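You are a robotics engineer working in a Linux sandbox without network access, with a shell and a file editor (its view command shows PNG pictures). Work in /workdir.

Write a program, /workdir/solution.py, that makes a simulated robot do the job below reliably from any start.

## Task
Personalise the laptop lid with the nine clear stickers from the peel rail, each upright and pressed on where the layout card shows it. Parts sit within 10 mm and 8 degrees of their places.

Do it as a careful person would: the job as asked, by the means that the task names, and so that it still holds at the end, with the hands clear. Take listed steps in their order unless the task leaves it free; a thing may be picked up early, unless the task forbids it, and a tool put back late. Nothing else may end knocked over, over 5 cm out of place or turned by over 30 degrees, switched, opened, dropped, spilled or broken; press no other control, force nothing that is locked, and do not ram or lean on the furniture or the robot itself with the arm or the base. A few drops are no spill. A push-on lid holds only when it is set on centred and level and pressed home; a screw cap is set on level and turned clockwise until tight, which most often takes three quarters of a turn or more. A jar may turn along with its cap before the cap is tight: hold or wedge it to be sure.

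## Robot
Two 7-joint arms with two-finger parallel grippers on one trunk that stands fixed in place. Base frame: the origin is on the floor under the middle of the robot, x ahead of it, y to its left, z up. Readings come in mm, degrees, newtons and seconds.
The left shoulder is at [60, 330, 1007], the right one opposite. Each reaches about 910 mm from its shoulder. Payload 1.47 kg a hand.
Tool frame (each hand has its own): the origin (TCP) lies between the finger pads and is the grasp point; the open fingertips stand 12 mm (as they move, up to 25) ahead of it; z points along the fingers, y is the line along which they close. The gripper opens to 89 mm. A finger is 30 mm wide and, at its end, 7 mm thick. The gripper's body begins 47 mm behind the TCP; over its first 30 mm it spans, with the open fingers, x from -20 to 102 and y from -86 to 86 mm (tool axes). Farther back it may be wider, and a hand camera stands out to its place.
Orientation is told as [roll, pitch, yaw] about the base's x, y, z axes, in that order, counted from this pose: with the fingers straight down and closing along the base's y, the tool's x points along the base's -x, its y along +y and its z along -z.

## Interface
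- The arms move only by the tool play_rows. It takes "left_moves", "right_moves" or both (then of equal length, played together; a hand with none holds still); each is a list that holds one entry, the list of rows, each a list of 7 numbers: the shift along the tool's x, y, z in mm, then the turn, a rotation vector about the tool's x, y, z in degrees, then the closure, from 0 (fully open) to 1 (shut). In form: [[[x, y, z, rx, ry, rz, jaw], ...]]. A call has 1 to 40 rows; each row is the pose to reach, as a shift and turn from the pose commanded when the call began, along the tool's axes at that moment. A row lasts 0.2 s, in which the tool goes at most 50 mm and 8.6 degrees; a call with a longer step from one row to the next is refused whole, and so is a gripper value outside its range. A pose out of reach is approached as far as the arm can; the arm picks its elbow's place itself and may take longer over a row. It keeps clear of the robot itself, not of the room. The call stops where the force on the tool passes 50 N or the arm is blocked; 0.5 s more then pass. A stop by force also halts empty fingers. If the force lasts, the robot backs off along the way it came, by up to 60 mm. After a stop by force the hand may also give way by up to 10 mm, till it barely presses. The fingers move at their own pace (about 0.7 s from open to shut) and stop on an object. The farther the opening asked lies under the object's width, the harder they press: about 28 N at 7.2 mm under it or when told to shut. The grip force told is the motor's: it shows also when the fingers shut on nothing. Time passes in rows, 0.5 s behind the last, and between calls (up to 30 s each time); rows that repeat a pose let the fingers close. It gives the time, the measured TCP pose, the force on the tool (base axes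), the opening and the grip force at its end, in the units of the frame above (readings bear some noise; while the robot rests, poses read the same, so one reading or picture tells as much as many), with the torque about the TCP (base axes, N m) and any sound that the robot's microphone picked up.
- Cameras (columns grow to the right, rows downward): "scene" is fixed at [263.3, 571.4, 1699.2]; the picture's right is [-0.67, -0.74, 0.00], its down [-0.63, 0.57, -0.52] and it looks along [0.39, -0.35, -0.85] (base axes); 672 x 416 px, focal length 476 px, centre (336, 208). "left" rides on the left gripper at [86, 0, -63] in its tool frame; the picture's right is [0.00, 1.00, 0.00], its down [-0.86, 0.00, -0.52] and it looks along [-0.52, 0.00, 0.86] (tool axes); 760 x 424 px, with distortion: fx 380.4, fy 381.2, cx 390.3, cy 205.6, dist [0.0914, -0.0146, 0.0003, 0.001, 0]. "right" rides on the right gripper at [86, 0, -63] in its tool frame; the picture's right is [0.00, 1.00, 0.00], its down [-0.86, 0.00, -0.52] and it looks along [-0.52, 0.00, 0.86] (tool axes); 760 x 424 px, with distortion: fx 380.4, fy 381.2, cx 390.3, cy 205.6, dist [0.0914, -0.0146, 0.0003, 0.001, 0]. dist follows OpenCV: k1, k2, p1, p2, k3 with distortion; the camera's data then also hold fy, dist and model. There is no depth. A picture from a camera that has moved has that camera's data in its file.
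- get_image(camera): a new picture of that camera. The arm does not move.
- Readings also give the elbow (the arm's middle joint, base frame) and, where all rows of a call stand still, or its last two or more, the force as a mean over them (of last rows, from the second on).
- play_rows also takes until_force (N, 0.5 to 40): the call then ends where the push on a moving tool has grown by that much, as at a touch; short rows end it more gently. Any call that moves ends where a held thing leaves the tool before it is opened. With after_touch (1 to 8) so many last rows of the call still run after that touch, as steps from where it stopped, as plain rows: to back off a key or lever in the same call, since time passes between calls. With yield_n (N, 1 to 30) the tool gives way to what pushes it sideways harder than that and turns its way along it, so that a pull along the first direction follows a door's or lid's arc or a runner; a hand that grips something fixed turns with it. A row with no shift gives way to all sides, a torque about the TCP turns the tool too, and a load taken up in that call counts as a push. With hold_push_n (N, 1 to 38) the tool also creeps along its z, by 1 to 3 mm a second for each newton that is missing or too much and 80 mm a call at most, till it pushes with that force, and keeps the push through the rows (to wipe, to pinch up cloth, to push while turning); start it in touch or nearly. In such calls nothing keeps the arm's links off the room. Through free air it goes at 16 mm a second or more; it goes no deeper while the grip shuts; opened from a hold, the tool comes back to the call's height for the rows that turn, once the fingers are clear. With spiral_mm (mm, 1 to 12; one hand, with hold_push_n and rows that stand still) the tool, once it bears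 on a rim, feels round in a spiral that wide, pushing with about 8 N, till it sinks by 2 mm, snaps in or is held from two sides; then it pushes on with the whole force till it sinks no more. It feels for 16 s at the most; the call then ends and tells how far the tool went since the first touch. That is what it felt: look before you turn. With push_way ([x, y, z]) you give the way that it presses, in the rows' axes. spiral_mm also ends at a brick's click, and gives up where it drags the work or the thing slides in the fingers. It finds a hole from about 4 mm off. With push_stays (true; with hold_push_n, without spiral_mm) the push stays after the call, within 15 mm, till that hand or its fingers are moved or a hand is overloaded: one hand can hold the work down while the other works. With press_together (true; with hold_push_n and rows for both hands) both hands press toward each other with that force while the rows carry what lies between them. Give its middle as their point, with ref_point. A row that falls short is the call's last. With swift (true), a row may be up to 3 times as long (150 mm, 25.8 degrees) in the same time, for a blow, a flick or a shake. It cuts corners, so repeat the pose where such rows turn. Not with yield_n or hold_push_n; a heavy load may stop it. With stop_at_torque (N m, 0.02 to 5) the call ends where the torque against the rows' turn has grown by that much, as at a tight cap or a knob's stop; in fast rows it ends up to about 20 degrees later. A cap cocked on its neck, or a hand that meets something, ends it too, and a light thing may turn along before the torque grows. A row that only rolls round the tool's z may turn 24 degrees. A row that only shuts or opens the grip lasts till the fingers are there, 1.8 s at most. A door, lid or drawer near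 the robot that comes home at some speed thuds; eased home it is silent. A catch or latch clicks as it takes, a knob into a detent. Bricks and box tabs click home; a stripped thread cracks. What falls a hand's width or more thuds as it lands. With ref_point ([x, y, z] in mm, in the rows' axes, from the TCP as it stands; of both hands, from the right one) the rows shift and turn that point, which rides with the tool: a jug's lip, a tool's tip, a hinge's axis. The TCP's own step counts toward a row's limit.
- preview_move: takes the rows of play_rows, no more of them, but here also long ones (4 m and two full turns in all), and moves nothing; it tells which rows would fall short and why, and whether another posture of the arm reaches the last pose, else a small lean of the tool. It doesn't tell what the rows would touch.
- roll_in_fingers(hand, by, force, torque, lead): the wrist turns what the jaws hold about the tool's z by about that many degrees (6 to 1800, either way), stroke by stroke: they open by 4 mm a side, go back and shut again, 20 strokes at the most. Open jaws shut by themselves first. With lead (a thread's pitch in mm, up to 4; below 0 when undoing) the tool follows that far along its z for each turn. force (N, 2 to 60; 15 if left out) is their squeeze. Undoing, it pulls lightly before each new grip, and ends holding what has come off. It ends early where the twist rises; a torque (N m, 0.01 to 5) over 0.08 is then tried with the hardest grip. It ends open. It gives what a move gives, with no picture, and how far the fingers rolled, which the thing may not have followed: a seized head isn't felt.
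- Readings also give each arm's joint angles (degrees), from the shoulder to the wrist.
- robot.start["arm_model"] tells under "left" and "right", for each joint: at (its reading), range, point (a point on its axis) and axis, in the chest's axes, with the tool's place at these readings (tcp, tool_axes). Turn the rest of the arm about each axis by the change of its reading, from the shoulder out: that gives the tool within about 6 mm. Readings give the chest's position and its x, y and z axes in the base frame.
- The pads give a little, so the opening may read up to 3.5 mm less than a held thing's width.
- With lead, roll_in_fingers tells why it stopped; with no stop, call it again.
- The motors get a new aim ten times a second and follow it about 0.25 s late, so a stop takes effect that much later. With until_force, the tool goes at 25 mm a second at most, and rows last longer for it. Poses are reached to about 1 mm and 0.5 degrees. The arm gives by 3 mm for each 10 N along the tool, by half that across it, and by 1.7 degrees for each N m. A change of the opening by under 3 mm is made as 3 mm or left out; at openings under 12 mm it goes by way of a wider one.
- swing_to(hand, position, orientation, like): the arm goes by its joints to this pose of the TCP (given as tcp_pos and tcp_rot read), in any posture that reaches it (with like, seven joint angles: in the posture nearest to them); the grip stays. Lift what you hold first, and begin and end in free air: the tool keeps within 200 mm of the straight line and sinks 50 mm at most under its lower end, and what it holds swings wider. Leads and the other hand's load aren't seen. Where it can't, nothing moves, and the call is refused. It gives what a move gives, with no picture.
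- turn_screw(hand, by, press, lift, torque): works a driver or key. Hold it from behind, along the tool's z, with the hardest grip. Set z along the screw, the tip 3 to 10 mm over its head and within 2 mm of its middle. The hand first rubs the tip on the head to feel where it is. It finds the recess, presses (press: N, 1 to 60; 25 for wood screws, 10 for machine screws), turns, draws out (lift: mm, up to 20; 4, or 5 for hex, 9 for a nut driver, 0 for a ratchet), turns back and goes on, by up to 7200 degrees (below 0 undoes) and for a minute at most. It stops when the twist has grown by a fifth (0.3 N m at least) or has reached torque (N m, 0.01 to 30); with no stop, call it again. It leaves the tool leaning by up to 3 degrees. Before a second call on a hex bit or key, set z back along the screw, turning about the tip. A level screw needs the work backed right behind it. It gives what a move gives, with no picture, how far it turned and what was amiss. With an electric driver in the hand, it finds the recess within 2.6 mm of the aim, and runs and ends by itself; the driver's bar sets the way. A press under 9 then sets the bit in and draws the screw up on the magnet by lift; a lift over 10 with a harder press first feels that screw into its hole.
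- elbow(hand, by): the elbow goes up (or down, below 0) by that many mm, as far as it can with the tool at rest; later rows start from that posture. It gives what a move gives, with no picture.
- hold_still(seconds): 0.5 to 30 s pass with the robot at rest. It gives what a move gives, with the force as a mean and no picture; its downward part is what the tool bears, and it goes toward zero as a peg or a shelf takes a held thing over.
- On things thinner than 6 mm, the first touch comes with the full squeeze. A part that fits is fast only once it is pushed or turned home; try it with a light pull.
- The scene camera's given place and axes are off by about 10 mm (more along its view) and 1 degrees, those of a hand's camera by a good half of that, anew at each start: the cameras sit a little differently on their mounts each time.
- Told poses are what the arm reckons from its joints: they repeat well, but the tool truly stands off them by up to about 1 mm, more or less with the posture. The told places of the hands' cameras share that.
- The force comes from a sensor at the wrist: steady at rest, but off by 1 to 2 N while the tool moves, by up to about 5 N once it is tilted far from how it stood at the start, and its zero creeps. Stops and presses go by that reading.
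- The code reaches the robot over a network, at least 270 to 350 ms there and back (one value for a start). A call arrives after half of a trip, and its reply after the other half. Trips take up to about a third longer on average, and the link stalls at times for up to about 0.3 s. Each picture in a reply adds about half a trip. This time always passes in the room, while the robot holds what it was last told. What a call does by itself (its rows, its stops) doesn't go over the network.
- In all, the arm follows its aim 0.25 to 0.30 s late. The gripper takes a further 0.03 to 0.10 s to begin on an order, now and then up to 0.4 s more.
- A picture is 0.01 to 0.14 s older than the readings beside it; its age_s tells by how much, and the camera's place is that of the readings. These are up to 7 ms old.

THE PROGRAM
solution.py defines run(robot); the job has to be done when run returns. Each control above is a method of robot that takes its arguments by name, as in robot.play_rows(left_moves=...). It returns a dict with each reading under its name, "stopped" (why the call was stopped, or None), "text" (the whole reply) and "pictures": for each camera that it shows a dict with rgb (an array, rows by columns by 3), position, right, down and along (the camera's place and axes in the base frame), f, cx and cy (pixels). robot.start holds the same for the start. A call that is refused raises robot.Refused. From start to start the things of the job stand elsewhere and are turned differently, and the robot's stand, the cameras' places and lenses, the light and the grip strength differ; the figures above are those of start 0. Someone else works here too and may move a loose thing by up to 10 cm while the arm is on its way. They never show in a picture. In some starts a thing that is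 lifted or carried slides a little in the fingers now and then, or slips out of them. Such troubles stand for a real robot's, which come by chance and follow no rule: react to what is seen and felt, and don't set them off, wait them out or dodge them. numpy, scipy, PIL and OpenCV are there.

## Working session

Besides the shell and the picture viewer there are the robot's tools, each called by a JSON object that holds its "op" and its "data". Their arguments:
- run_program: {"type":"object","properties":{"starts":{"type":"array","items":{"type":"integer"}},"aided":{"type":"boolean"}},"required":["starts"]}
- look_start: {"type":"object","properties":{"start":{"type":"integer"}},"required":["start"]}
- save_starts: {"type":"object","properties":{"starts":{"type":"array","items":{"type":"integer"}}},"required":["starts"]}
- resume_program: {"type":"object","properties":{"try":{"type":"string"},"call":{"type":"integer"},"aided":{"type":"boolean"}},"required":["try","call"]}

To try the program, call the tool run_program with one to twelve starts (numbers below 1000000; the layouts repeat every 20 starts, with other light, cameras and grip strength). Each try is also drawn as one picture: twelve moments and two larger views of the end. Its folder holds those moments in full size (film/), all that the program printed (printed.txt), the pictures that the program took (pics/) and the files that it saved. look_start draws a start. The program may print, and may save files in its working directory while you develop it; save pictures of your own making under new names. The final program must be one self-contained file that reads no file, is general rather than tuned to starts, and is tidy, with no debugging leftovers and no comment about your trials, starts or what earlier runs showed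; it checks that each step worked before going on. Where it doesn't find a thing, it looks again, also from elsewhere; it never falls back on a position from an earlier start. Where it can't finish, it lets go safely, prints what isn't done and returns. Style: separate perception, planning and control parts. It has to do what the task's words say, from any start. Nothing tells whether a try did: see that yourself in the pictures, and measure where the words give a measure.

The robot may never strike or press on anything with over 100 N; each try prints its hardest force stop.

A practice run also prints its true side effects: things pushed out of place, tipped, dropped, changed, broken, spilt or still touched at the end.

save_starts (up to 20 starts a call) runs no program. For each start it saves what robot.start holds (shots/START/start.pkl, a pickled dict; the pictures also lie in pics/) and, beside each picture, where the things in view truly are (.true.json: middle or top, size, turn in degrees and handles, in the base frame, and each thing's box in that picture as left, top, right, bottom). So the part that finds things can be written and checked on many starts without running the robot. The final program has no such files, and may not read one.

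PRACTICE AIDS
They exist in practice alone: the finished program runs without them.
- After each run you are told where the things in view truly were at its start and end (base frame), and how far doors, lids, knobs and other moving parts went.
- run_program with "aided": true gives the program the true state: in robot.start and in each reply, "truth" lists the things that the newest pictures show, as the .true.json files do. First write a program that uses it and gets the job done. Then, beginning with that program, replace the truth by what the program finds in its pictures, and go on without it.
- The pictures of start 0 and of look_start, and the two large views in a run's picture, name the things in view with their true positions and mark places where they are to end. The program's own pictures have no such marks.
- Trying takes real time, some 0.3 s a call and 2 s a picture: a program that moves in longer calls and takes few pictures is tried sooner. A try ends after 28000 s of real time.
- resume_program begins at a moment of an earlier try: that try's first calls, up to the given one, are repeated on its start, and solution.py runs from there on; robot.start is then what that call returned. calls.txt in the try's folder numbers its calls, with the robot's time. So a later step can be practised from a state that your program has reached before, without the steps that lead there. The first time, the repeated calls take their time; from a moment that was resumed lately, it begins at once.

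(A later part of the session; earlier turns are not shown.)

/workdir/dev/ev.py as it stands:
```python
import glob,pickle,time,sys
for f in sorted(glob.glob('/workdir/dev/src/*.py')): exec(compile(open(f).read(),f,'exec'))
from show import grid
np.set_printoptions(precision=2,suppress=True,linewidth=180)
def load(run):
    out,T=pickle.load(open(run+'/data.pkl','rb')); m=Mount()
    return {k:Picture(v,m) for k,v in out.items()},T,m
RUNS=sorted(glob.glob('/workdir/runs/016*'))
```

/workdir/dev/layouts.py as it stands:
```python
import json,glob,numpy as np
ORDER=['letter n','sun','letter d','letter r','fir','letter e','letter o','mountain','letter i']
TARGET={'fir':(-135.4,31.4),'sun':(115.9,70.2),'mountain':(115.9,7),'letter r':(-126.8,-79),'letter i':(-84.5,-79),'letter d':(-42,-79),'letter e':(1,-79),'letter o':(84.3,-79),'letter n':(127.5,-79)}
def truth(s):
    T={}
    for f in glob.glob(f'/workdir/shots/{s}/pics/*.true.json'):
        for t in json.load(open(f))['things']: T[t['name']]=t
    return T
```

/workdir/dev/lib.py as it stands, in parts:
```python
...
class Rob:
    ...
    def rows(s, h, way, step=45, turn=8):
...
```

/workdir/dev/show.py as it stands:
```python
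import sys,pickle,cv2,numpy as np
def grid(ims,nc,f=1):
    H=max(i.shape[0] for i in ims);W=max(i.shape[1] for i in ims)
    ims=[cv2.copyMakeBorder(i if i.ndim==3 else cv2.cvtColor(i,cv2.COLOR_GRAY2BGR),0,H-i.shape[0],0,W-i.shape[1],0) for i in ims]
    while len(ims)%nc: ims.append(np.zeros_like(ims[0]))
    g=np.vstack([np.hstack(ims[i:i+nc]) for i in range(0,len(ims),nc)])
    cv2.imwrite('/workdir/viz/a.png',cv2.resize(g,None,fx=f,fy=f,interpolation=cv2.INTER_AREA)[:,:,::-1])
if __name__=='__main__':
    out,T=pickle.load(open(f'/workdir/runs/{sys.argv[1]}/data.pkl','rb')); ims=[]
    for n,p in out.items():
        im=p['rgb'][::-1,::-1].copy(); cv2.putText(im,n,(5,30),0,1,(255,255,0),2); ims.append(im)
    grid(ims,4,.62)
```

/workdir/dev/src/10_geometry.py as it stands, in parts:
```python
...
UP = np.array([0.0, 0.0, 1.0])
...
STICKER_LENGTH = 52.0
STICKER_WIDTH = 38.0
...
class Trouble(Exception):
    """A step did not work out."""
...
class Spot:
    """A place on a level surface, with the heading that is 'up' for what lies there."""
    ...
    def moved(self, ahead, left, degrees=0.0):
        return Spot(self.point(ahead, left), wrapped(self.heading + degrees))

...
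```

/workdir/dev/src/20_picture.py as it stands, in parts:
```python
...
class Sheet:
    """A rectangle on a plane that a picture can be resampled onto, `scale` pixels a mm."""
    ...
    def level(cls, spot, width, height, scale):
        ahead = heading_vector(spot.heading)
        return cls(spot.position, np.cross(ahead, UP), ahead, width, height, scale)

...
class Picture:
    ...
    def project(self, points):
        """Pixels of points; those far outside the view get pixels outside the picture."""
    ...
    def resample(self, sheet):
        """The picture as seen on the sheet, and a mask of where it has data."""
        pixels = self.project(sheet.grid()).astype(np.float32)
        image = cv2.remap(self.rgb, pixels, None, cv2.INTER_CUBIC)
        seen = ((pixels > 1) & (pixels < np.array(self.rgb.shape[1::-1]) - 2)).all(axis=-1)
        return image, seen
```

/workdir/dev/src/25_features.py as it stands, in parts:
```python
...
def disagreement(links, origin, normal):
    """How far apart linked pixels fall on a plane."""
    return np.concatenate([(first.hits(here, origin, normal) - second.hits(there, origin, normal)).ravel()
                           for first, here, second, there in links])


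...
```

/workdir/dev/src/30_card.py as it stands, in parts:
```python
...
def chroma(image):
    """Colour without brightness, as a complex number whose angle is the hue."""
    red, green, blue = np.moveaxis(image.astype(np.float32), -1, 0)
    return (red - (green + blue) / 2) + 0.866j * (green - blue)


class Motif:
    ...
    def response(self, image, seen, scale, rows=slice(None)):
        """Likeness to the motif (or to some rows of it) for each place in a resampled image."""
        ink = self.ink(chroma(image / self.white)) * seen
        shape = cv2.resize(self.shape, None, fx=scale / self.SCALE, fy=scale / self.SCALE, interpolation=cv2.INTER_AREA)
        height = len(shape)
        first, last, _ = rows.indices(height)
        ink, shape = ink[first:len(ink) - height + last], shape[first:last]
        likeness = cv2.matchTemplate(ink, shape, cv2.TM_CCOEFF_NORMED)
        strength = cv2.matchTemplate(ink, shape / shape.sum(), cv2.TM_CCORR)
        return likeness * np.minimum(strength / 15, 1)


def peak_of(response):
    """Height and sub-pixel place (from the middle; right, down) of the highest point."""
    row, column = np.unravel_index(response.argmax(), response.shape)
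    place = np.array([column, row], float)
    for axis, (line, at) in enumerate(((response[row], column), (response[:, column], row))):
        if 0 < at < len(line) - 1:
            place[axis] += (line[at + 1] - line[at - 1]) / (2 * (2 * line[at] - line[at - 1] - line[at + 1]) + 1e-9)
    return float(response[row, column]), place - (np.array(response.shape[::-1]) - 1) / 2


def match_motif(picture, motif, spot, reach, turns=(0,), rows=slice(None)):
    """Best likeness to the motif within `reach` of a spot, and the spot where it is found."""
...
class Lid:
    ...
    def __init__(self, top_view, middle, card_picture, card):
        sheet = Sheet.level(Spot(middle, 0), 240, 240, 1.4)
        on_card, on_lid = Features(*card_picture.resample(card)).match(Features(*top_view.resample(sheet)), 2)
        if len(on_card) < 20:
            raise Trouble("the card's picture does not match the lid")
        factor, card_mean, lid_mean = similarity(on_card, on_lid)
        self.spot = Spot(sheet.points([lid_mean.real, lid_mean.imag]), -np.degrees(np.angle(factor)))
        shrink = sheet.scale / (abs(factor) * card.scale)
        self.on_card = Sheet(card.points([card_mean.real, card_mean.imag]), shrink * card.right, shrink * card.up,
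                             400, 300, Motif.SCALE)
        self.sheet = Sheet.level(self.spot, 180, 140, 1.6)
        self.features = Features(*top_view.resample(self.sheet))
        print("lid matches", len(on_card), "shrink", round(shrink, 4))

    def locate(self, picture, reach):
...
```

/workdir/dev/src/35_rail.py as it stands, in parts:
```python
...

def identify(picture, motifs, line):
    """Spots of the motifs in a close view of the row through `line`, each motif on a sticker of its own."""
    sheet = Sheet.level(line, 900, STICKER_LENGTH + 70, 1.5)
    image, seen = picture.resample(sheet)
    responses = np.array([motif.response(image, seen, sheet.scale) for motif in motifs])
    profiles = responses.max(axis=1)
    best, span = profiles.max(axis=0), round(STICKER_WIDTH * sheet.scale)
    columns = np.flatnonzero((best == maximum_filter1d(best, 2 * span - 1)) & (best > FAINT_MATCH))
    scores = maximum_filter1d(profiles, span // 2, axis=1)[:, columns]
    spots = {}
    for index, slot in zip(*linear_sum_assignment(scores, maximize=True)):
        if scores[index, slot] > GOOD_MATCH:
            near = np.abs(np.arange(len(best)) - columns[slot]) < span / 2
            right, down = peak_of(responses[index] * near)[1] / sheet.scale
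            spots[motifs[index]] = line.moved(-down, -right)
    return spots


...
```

```bash
cd /workdir/dev; python - <<'E'
p='src/35_rail.py'; s=open(p).read()
i=s.index('def identify')
s=s[:i]+'''def identify(pictures, motifs, line):
    """Spots of the motifs in close views of the row through `line`, each on a sticker of its own."""
    sheet = Sheet.level(line, 900, STICKER_LENGTH + 70, 1.5)
    views = [picture.resample(sheet) for picture in pictures]
    responses = np.array([np.max([motif.response(*view, sheet.scale) for view in views], axis=0) for motif in motifs])
    profiles = responses.max(axis=1)
    best, span = profiles.max(axis=0), round(STICKER_WIDTH * sheet.scale)
    columns = np.flatnonzero((best == maximum_filter1d(best, 2 * span - 1)) & (best > GOOD_MATCH))
    scores = maximum_filter1d(profiles, span // 2, axis=1)[:, columns]
    spots = {}
    for index, slot in zip(*linear_sum_assignment(scores, maximize=True)):
        if scores[index, slot] > GOOD_MATCH:
            near = np.abs(np.arange(len(best)) - columns[slot]) < span / 2
            right, down = peak_of(responses[index] * near)[1] / sheet.scale
            spots[motifs[index]] = line.moved(-down, -right)
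    return spots


def row_level(pictures, motifs, line):
    """The stickers' height, from the parallax between the views."""
    sightings = [(picture, identify([picture], motifs, line)) for picture in pictures]
    links = [(first, [first.project(here[motif].position)], second, [second.project(there[motif].position)])
             for (first, here), (second, there) in itertools.combinations(sightings, 2)
             for motif in here if motif in there]
    if not links:
        raise Trouble("no sticker on the rail was recognised in two views")
    fit = least_squares(lambda height: disagreement(links, height * UP, UP), line.position[2:], loss="cauchy")
    if np.median(np.abs(fit.fun)) > 2:
        raise Trouble("the views of the rail disagree")
    return fit.x[0]


def row_turn(pictures, spots):
    """The turn from their spots' heading at which the motifs match best together."""
    turns = np.arange(-9, 10, 1.5)
    scores = [sum(max(match_motif(picture, motif, spot, 4, [degrees])[0] for picture in pictures)
                  for motif, spot in spots.items()) for degrees in turns]
    return 1.5 * peak_of(np.array([scores]))[1][0]


def measure_row(pictures, motifs, line):
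    """Spots of those stickers that close views show in the row through `line`."""
    for _ in range(2):
        line = Spot(np.r_[line.position[:2], row_level(pictures, motifs, line)], line.heading)
        spots = identify(pictures, motifs, line)
        if not spots:
            raise Trouble("no sticker on the rail was recognised")
        line = Spot(np.mean([spot.position for spot in spots.values()], axis=0),
                    line.heading + row_turn(pictures, spots))
    return {motif: Spot(spot.position, line.heading) for motif, spot in spots.items()}
'''
open(p,'w').write(s)
p='src/30_card.py'; s=open(p).read()
old=s[s.index('        ink = self.ink(chroma(image / self.white)) * seen'):s.index('def peak_of')]
new='''        shape = cv2.resize(self.shape, None, fx=scale / self.SCALE, fy=scale / self.SCALE, interpolation=cv2.INTER_AREA)
        first, last, _ = rows.indices(len(shape))
        window, shape = slice(first, len(image) - len(shape) + last), shape[first:last]
        ink = self.ink(chroma(image[window] / self.white))
        likeness = cv2.matchTemplate(ink, shape, cv2.TM_CCOEFF_NORMED)
        strength = cv2.matchTemplate(ink, shape / shape.sum(), cv2.TM_CCORR)
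        in_view = cv2.matchTemplate(seen[window].astype(np.float32), shape / shape.sum(), cv2.TM_CCORR) > 0.99
        return likeness * np.minimum(strength / 15, 1) * in_view


'''
s=s.replace(old,new)
s=s.replace('''        print("lid matches", len(on_card), "shrink", round(shrink, 4))\n''','')
open(p,'w').write(s)
E
python t7.py | cut -c1-220
```

```text
_start1 9 6.2 sun[14  5  0] fir[14 -3  0] ain[ 15 -11   0] r r[15 -1  0] r i[ 14 -14   0] r d[  14 -208    0] r e[14 -6  0] r o[15 -8  0] r n[14  7  0]
    5.7 z 810.4 sun[ 0.7 -0.5] fir[ 0.8 -0.8] ain[ 1.  -0.4] r r[ 0.8 -0.6] r i[ 0.5 -0.6] r d[ 0.8 -0.5] r e[ 0.2 -1. ] r o[ 1.1 -0.4] r n[ 0.7 -0.6] -0.3
      conf sun 0.977/0.019 fir 0.993/0.017 ain 0.994/0.000 r r 0.987/0.946 r i 0.991/0.807 r d 0.987/0.971 r e 0.992/0.831 r o 0.991/0.971 r n 0.985/0.955
      pre letter n 0.98 [ 0.7 -0.9 -0.3] others 0.95
      pre letter r 0.99 [ 1.2 -0.7 -0.3] others 0.94
      pre letter e 0.99 [ 0.6 -0.9 -0.3] others 0.82
start10 9 6.7 sun[10  9  2] fir[10  1  2] ain[ 9 -7  2] r r[10  3  2] r i[  9 -10   2] r d[  11 -205    2] r e[10 -3  2] r o[11 -4  2] r n[10 11  2]
    6.0 z 810.0 sun[0.1 1. ] fir[-0.1  0.9] ain[-1.6  0.4] r r[-0.1  0.6] r i[-1.7  0.6] r d[-0.5  0.6] r e[-0.5  0.1] r o[-0.3  0.9] r n[-0.1  0.6] 0.1
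      conf sun 0.954/0.036 fir 0.983/0.016 ain 0.994/0.000 r r 0.991/0.952 r i 0.994/0.812 r d 0.989/0.970 r e 0.994/0.828 r o 0.993/0.976 r n 0.986/0.954
      pre letter n 0.98 [-0.7  0.7  0.1] others 0.95
      pre letter r 0.99 [-0.5  0.8  0.1] others 0.95
      pre letter e 0.99 [-0.4  0.2  0.1] others 0.81
start13 9 4.8 sun[10  6 -1] fir[10 -3 -1] ain[  9 -11  -1] r r[10  0 -1] r i[ 10 -14  -1] r d[10  4 -1] r e[10 -6 -1] r o[10 -9 -1] r n[10  9 -1]
    5.7 z 811.4 sun[-0.3  0.5] fir[ 0.1 -0.3] ain[-0.6  0.2] r r[-0.6 -0.4] r i[0.1 0. ] r d[-0.   0.8] r e[-0.4 -0.6] r o[-0.  0.] r n[0.  0.3] -0.4
      conf sun 0.960/0.048 fir 0.987/0.016 ain 0.995/0.000 r r 0.985/0.948 r i 0.984/0.805 r d 0.986/0.968 r e 0.988/0.844 r o 0.988/0.967 r n 0.980/0.950
      pre letter n 0.98 [-0.1  0.7 -0.4] others 0.95
      pre letter r 0.98 [-0.6 -0.3 -0.4] others 0.95
      pre letter e 0.98 [-0.9 -0.8 -0.4] others 0.83
start14 9 7.3 sun[11  4 -2] fir[11 -3 -2] ain[ 11 -10  -2] r r[11 -1 -2] r i[ 12 -12  -2] r d[11  2 -2] r e[11 -6 -2] r o[11 -8 -2] r n[11  6 -2]
    6.6 z 809.0 sun[1.3 2. ] fir[2.3 1.5] ain[1.6 2. ] r r[1.3 1.9] r i[1.5 2. ] r d[1. 2.] r e[1.5 1.5] r o[1.6 2.7] r n[1.2 1.9] -0.5
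      conf sun 0.958/0.066 fir 0.975/0.027 ain 0.989/0.000 r r 0.990/0.952 r i 0.985/0.802 r d 0.988/0.974 r e 0.991/0.843 r o 0.991/0.969 r n 0.987/0.956
      pre letter n 0.98 [ 1.4  2.6 -0.5] others 0.95
      pre letter r 0.98 [ 1.6  1.7 -0.5] others 0.95
      pre letter e 0.99 [ 2.2  1.4 -0.5] others 0.82
start16 9 6.4 sun[14  2  1] fir[14 -6  1] ain[ 13 -14   1] r r[14 -4  1] r i[ 13 -17   1] r d[  12 -211    1] r e[14 -9  1] r o[ 13 -12   1] r n[14  4  1]
    6.1 z 810.8 sun[ 1.1 -1.1] fir[ 1.6 -1.7] ain[ 1.4 -1.5] r r[ 1.2 -1.9] r i[ 1.3 -1.5] r d[ 1.  -0.8] r e[ 1.7 -1.6] r o[ 1.1 -1.9] r n[ 0.8 -1.6] -0.6
      conf sun 0.979/0.045 fir 0.992/0.022 ain 0.997/0.000 r r 0.988/0.949 r i 0.991/0.810 r d 0.989/0.972 r e 0.993/0.838 r o 0.990/0.973 r n 0.986/0.956
      pre letter n 0.98 [-0.1 -1.9 -0.6] others 0.95
      pre letter r 0.98 [ 0.3 -1.7 -0.6] others 0.94
      pre letter e 0.99 [ 1.  -1.1 -0.6] others 0.82
_start4 9 4.9 sun[ 7  2 -2] fir[ 7 -5 -2] ain[  7 -13  -2] r r[ 8 -3 -2] r i[  8 -15  -2] r d[ 7  0 -2] r e[ 8 -8 -2] r o[  7 -10  -2] r n[ 7  4 -2]
    5.0 z 809.7 sun[-0.4 -0.2] fir[0.  0.1] ain[ 0.1 -0.2] r r[ 0.2 -0.6] r i[-0.   0.2] r d[-0.5  0. ] r e[ 0.3 -0.8] r o[-0.   0.1] r n[-0.  -0.7] 0.5
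      conf sun 0.937/0.080 fir 0.975/0.003 ain 0.993/0.000 r r 0.991/0.956 r i 0.990/0.816 r d 0.989/0.974 r e 0.993/0.843 r o 0.993/0.976 r n 0.987/0.956
      pre letter n 0.99 [0.9 0.2 0.5] others 0.96
      pre letter r 0.99 [1.1 0.4 0.5] others 0.95
      pre letter e 0.99 [ 0.6 -0.2  0.5] others 0.83
_start6 9 7.2 sun[9 2 1] fir[ 8 -5  1] ain[  8 -12   1] r r[ 8 -3  1] r i[  9 -14   1] r d[9 0 1] r e[ 8 -8  1] r o[  9 -10   1] r n[8 5 1]
    6.4 z 810.1 sun[-0.1 -0.3] fir[-0.6 -0.1] ain[ 0.2 -0.6] r r[-0.9  0.1] r i[-0.7  0.2] r d[-0.3  0.4] r e[ 0.2 -0.5] r o[ 0.4 -0.2] r n[-0.3 -0. ] 0.4
      conf sun 0.954/0.045 fir 0.983/0.025 ain 0.994/0.000 r r 0.990/0.951 r i 0.991/0.821 r d 0.989/0.972 r e 0.994/0.833 r o 0.992/0.971 r n 0.986/0.956
      pre letter n 0.98 [0.1 0.4 0.4] others 0.95
      pre letter r 0.98 [0.  0.4 0.4] others 0.94
      pre letter e 0.99 [0.2 0.  0.4] others 0.82
_start9 9 7.1 sun[8 4 0] fir[ 7 -3  0] ain[  7 -10   0] r r[ 8 -1  0] r i[  7 -13   0] r d[   8 -208    0] r e[ 8 -5  0] r o[ 7 -8  0] r n[7 7 0]
    5.6 z 809.8 sun[ 0.9 -0.4] fir[ 0.3 -0.4] ain[0.3 0.1] r r[ 0.4 -0.1] r i[-0.5 -0.4] r d[-0.3  0.1] r e[0.4 0. ] r o[-0.   0.3] r n[ 0.2 -0.4] 0.1
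      conf sun 0.937/0.058 fir 0.990/0.027 ain 0.995/0.000 r r 0.985/0.948 r i 0.984/0.805 r d 0.986/0.970 r e 0.989/0.843 r o 0.986/0.968 r n 0.981/0.950
      pre letter n 0.98 [0.  0.1 0.1] others 0.95
      pre letter r 0.98 [ 0.4 -0.2  0.1] others 0.95
      pre letter e 0.98 [ 0.1 -0.2  0.1] others 0.82
```

```bash
ls /workdir/runs/016_start1; cd /workdir/dev; python -c "
from ev import *
for r in RUNS[:3]:
  P,T,m=load(r)
  for k,v in T.items():
    if 'clear' not in k: print({a:b for a,b in v.items()})
import pickle
s=pickle.load(open('/workdir/shots/0/start.pkl','rb')); print(s['arm_model']['left']['range'])
"
```

```text
cal.pkl
calls.txt
data.pkl
film
film.png
pics
printed.txt
solution.py
{'name': 'laptop', 'centre': [695.0, 285.0, 753.0], 'size': [358.0, 258.0, 26.0], 'yaw': 90.0, 'tilt': 0, 'foot_top_z': [740.0, 765.0]}
{'name': 'laptop lid', 'centre': [696.0, 285.0, 772.0], 'handles': [[825.0, 285.0, 770.0]], 'moves': 'turns', 'axis': [0.0, -1.0, 0.0], 'pivot': [576.0, 285.0, 767.0], 'now': -0.0, 'shut_open': [0.0, 100.0]}
{'name': 'motorbike sticker', 'centre': [716.0, 307.0, 778.0], 'size': [150.0, 100.0, 0.0], 'yaw': -81.0, 'tilt': 0, 'foot_top_z': [777.0, 778.0]}
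{'name': 'sticker peel rail', 'centre': [693.0, -179.0, 775.0], 'size': [460.0, 83.0, 70.0], 'yaw': -90.0, 'tilt': 0, 'foot_top_z': [740.0, 810.0]}
{'name': 'layout card', 'centre': [940.0, 390.0, 829.0], 'size': [260.0, 133.0, 179.0], 'yaw': -90.0, 'tilt': 0, 'foot_top_z': [740.0, 919.0]}
{'name': 'backing paper scrap', 'centre': [911.0, 207.0, 740.0], 'corners': [[955.0, 218.0, 740.0], [927.0, 249.0, 740.0], [863.0, 199.0, 740.0], [916.0, 171.0, 740.0]], 'top_z': 741.0, 'own_corners': [[863.0, 199.0, 740.0], [883.0, 177.0, 740.0], [916.0, 171.0, 740.0], [927.0, 249.0, 740.0]], 'lies_open': 1.0}
{'name': 'printer tray extension', 'centre': [944.0, 144.0, 766.0], 'handles': [[921.0, 172.0, 767.0]], 'moves': 'slides', 'axis': [-0.62, 0.78, 0.0], 'now': 0.0, 'shut_open': [0.0, 82.0]}
{'name': 'printer paper flap', 'centre': [940.0, 126.0, 763.0], 'handles': [[846.0, 113.0, 761.0]], 'moves': 'turns', 'axis': [-0.78, -0.62, 0.0], 'pivot': [1067.0, 164.0, 764.0], 'now': 90.0, 'shut_open': [0.0, 90.0]}
{'name': 'backing of the hello sticker', 'centre': [822.0, -210.0, 740.0], 'size': [134.0, 72.0, 0.0], 'yaw': -77.0, 'tilt': 0, 'foot_top_z': [740.0, 740.0]}
{'name': 'backing of the explore sticker', 'centre': [812.0, -372.0, 740.0], 'size': [134.0, 72.0, 0.0], 'yaw': -97.0, 'tilt': 0, 'foot_top_z': [740.0, 740.0]}
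{'name': 'felt squeegee', 'centre': [915.0, -340.0, 742.0], 'size': [100.0, 70.0, 4.0], 'yaw': -78.0, 'tilt': 1, 'foot_top_z': [739.0, 744.0]}
{'name': 'printer power button', 'centre': [876.0, -14.0, 913.0], 'handles': [[876.0, -14.0, 915.0]], 'moves': 'slides', 'axis': [0.0, 0.0, -1.0], 'now': -0.0, 'shut_open': [0.0, 2.0]}
{'name': 'printer copy button', 'centre': [894.0, -36.0, 913.0], 'handles': [[894.0, -36.0, 915.0]], 'moves': 'slides', 'axis': [0.0, 0.0, -1.0], 'now': -0.0, 'shut_open': [0.0, 2.0]}
{'name': 'printer scan button', 'centre': [911.0, -58.0, 913.0], 'handles': [[911.0, -58.0, 915.0]], 'moves': 'slides', 'axis': [0.0, 0.0, -1.0], 'now': -0.0, 'shut_open': [0.0, 2.0]}
{'name': 'laptop', 'centre': [695.0, 285.0, 753.0], 'size': [358.0, 258.0, 26.0], 'yaw': 90.0, 'tilt': 0, 'foot_top_z': [740.0, 765.0]}
{'name': 'laptop lid', 'centre': [696.0, 285.0, 772.0], 'handles': [[825.0, 285.0, 770.0]], 'moves': 'turns', 'axis': [0.0, -1.0, 0.0], 'pivot': [576.0, 285.0, 767.0], 'now': -0.0, 'shut_open': [0.0, 100.0]}
{'name': 'sticker peel rail', 'centre': [648.0, -166.0, 775.0], 'size': [460.0, 83.0, 70.0], 'yaw': -97.0, 'tilt': 0, 'foot_top_z': [740.0, 810.0]}
{'name': 'motorbike sticker', 'centre': [716.0, 307.0, 778.0], 'size': [150.0, 100.0, 0.0], 'yaw': -81.0, 'tilt': 0, 'foot_top_z': [777.0, 778.0]}
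{'name': 'layout card', 'centre': [925.0, 390.0, 829.0], 'size': [260.0, 133.0, 179.0], 'yaw': -88.0, 'tilt': 0, 'foot_top_z': [740.0, 919.0]}
{'name': 'backing paper scrap', 'centre': [911.0, 207.0, 740.0], 'corners': [[955.0, 218.0, 740.0], [927.0, 249.0, 740.0], [863.0, 199.0, 740.0], [916.0, 171.0, 740.0]], 'top_z': 741.0, 'own_corners': [[863.0, 199.0, 740.0], [883.0, 177.0, 740.0], [916.0, 171.0, 740.0], [927.0, 249.0, 740.0]], 'lies_open': 1.0}
{'name': 'printer tray extension', 'centre': [944.0, 144.0, 766.0], 'handles': [[921.0, 172.0, 767.0]], 'moves': 'slides', 'axis': [-0.62, 0.78, 0.0], 'now': 0.0, 'shut_open': [0.0, 82.0]}
{'name': 'printer paper flap', 'centre': [940.0, 126.0, 763.0], 'handles': [[846.0, 113.0, 761.0]], 'moves': 'turns', 'axis': [-0.78, -0.62, 0.0], 'pivot': [1067.0, 164.0, 764.0], 'now': 90.0, 'shut_open': [0.0, 90.0]}
{'name': 'printer power button', 'centre': [876.0, -14.0, 913.0], 'handles': [[876.0, -14.0, 915.0]], 'moves': 'slides', 'axis': [0.0, 0.0, -1.0], 'now': -0.0, 'shut_open': [0.0, 2.0]}
{'name': 'printer copy button', 'centre': [894.0, -36.0, 913.0], 'handles': [[894.0, -36.0, 915.0]], 'moves': 'slides', 'axis': [0.0, 0.0, -1.0], 'now': -0.0, 'shut_open': [0.0, 2.0]}
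{'name': 'printer scan button', 'centre': [911.0, -58.0, 913.0], 'handles': [[911.0, -58.0, 915.0]], 'moves': 'slides', 'axis': [0.0, 0.0, -1.0], 'now': -0.0, 'shut_open': [0.0, 2.0]}
{'name': 'printer test button', 'centre': [928.0, -80.0, 913.0], 'handles': [[928.0, -80.0, 915.0]], 'moves': 'slides', 'axis': [0.0, 0.0, -1.0], 'now': -0.0, 'shut_open': [0.0, 2.0]}
{'name': 'printer stop button', 'centre': [946.0, -102.0, 913.0], 'handles': [[946.0, -102.0, 915.0]], 'moves': 'slides', 'axis': [0.0, 0.0, -1.0], 'now': -0.0, 'shut_open': [0.0, 2.0]}
{'name': 'backing of the hello sticker', 'centre': [822.0, -210.0, 740.0], 'size': [134.0, 72.0, 0.0], 'yaw': -77.0, 'tilt': 0, 'foot_top_z': [740.0, 740.0]}
{'name': 'backing of the explore sticker', 'centre': [812.0, -372.0, 740.0], 'size': [134.0, 72.0, 0.0], 'yaw': -97.0, 'tilt': 0, 'foot_top_z': [740.0, 740.0]}
{'name': 'laptop', 'centre': [695.0, 335.0, 753.0], 'size': [358.0, 258.0, 26.0], 'yaw': 90.0, 'tilt': 0, 'foot_top_z': [740.0, 765.0]}
{'name': 'sticker peel rail', 'centre': [625.0, -164.0, 775.0], 'size': [460.0, 83.0, 70.0], 'yaw': -89.0, 'tilt': 0, 'foot_top_z': [740.0, 810.0]}
{'name': 'laptop lid', 'centre': [696.0, 335.0, 772.0], 'handles': [[825.0, 335.0, 770.0]], 'moves': 'turns', 'axis': [0.0, -1.0, 0.0], 'pivot': [576.0, 335.0, 767.0], 'now': -0.0, 'shut_open': [0.0, 100.0]}
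{'name': 'motorbike sticker', 'centre': [716.0, 357.0, 778.0], 'size': [150.0, 100.0, 0.0], 'yaw': -81.0, 'tilt': 0, 'foot_top_z': [777.0, 778.0]}
{'name': 'layout card', 'centre': [950.0, 443.0, 829.0], 'size': [260.0, 133.0, 179.0], 'yaw': -90.0, 'tilt': 0, 'foot_top_z': [740.0, 919.0]}
{'name': 'backing paper scrap', 'centre': [911.0, 257.0, 740.0], 'corners': [[955.0, 268.0, 740.0], [927.0, 299.0, 740.0], [863.0, 249.0, 740.0], [916.0, 221.0, 740.0]], 'top_z': 741.0, 'own_corners': [[863.0, 249.0, 740.0], [883.0, 227.0, 740.0], [916.0, 221.0, 740.0], [927.0, 299.0, 740.0]], 'lies_open': 1.0}
{'name': 'printer tray extension', 'centre': [944.0, 194.0, 766.0], 'handles': [[921.0, 222.0, 767.0]], 'moves': 'slides', 'axis': [-0.62, 0.78, 0.0], 'now': 0.0, 'shut_open': [0.0, 82.0]}
{'name': 'printer paper flap', 'centre': [940.0, 176.0, 763.0], 'handles': [[846.0, 163.0, 761.0]], 'moves': 'turns', 'axis': [-0.78, -0.62, 0.0], 'pivot': [1067.0, 214.0, 764.0], 'now': 90.0, 'shut_open': [0.0, 90.0]}
{'name': 'backing of the hello sticker', 'centre': [822.0, -160.0, 740.0], 'size': [134.0, 72.0, 0.0], 'yaw': -77.0, 'tilt': 0, 'foot_top_z': [740.0, 740.0]}
{'name': 'backing of the explore sticker', 'centre': [812.0, -322.0, 740.0], 'size': [134.0, 72.0, 0.0], 'yaw': -97.0, 'tilt': 0, 'foot_top_z': [740.0, 740.0]}
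{'name': 'printer power button', 'centre': [876.0, 36.0, 913.0], 'handles': [[876.0, 36.0, 915.0]], 'moves': 'slides', 'axis': [0.0, 0.0, -1.0], 'now': -0.0, 'shut_open': [0.0, 2.0]}
{'name': 'printer copy button', 'centre': [894.0, 14.0, 913.0], 'handles': [[894.0, 14.0, 915.0]], 'moves': 'slides', 'axis': [0.0, 0.0, -1.0], 'now': -0.0, 'shut_open': [0.0, 2.0]}
{'name': 'felt squeegee', 'centre': [915.0, -290.0, 742.0], 'size': [100.0, 70.0, 4.0], 'yaw': -78.0, 'tilt': 1, 'foot_top_z': [739.0, 744.0]}
[[-175.0, 175.0], [-116.0, 118.0], [-175.0, 175.0], [-3.0, 181.0], [-175.0, 175.0], [-95.0, 178.0], [-175.0, 175.0]]
```

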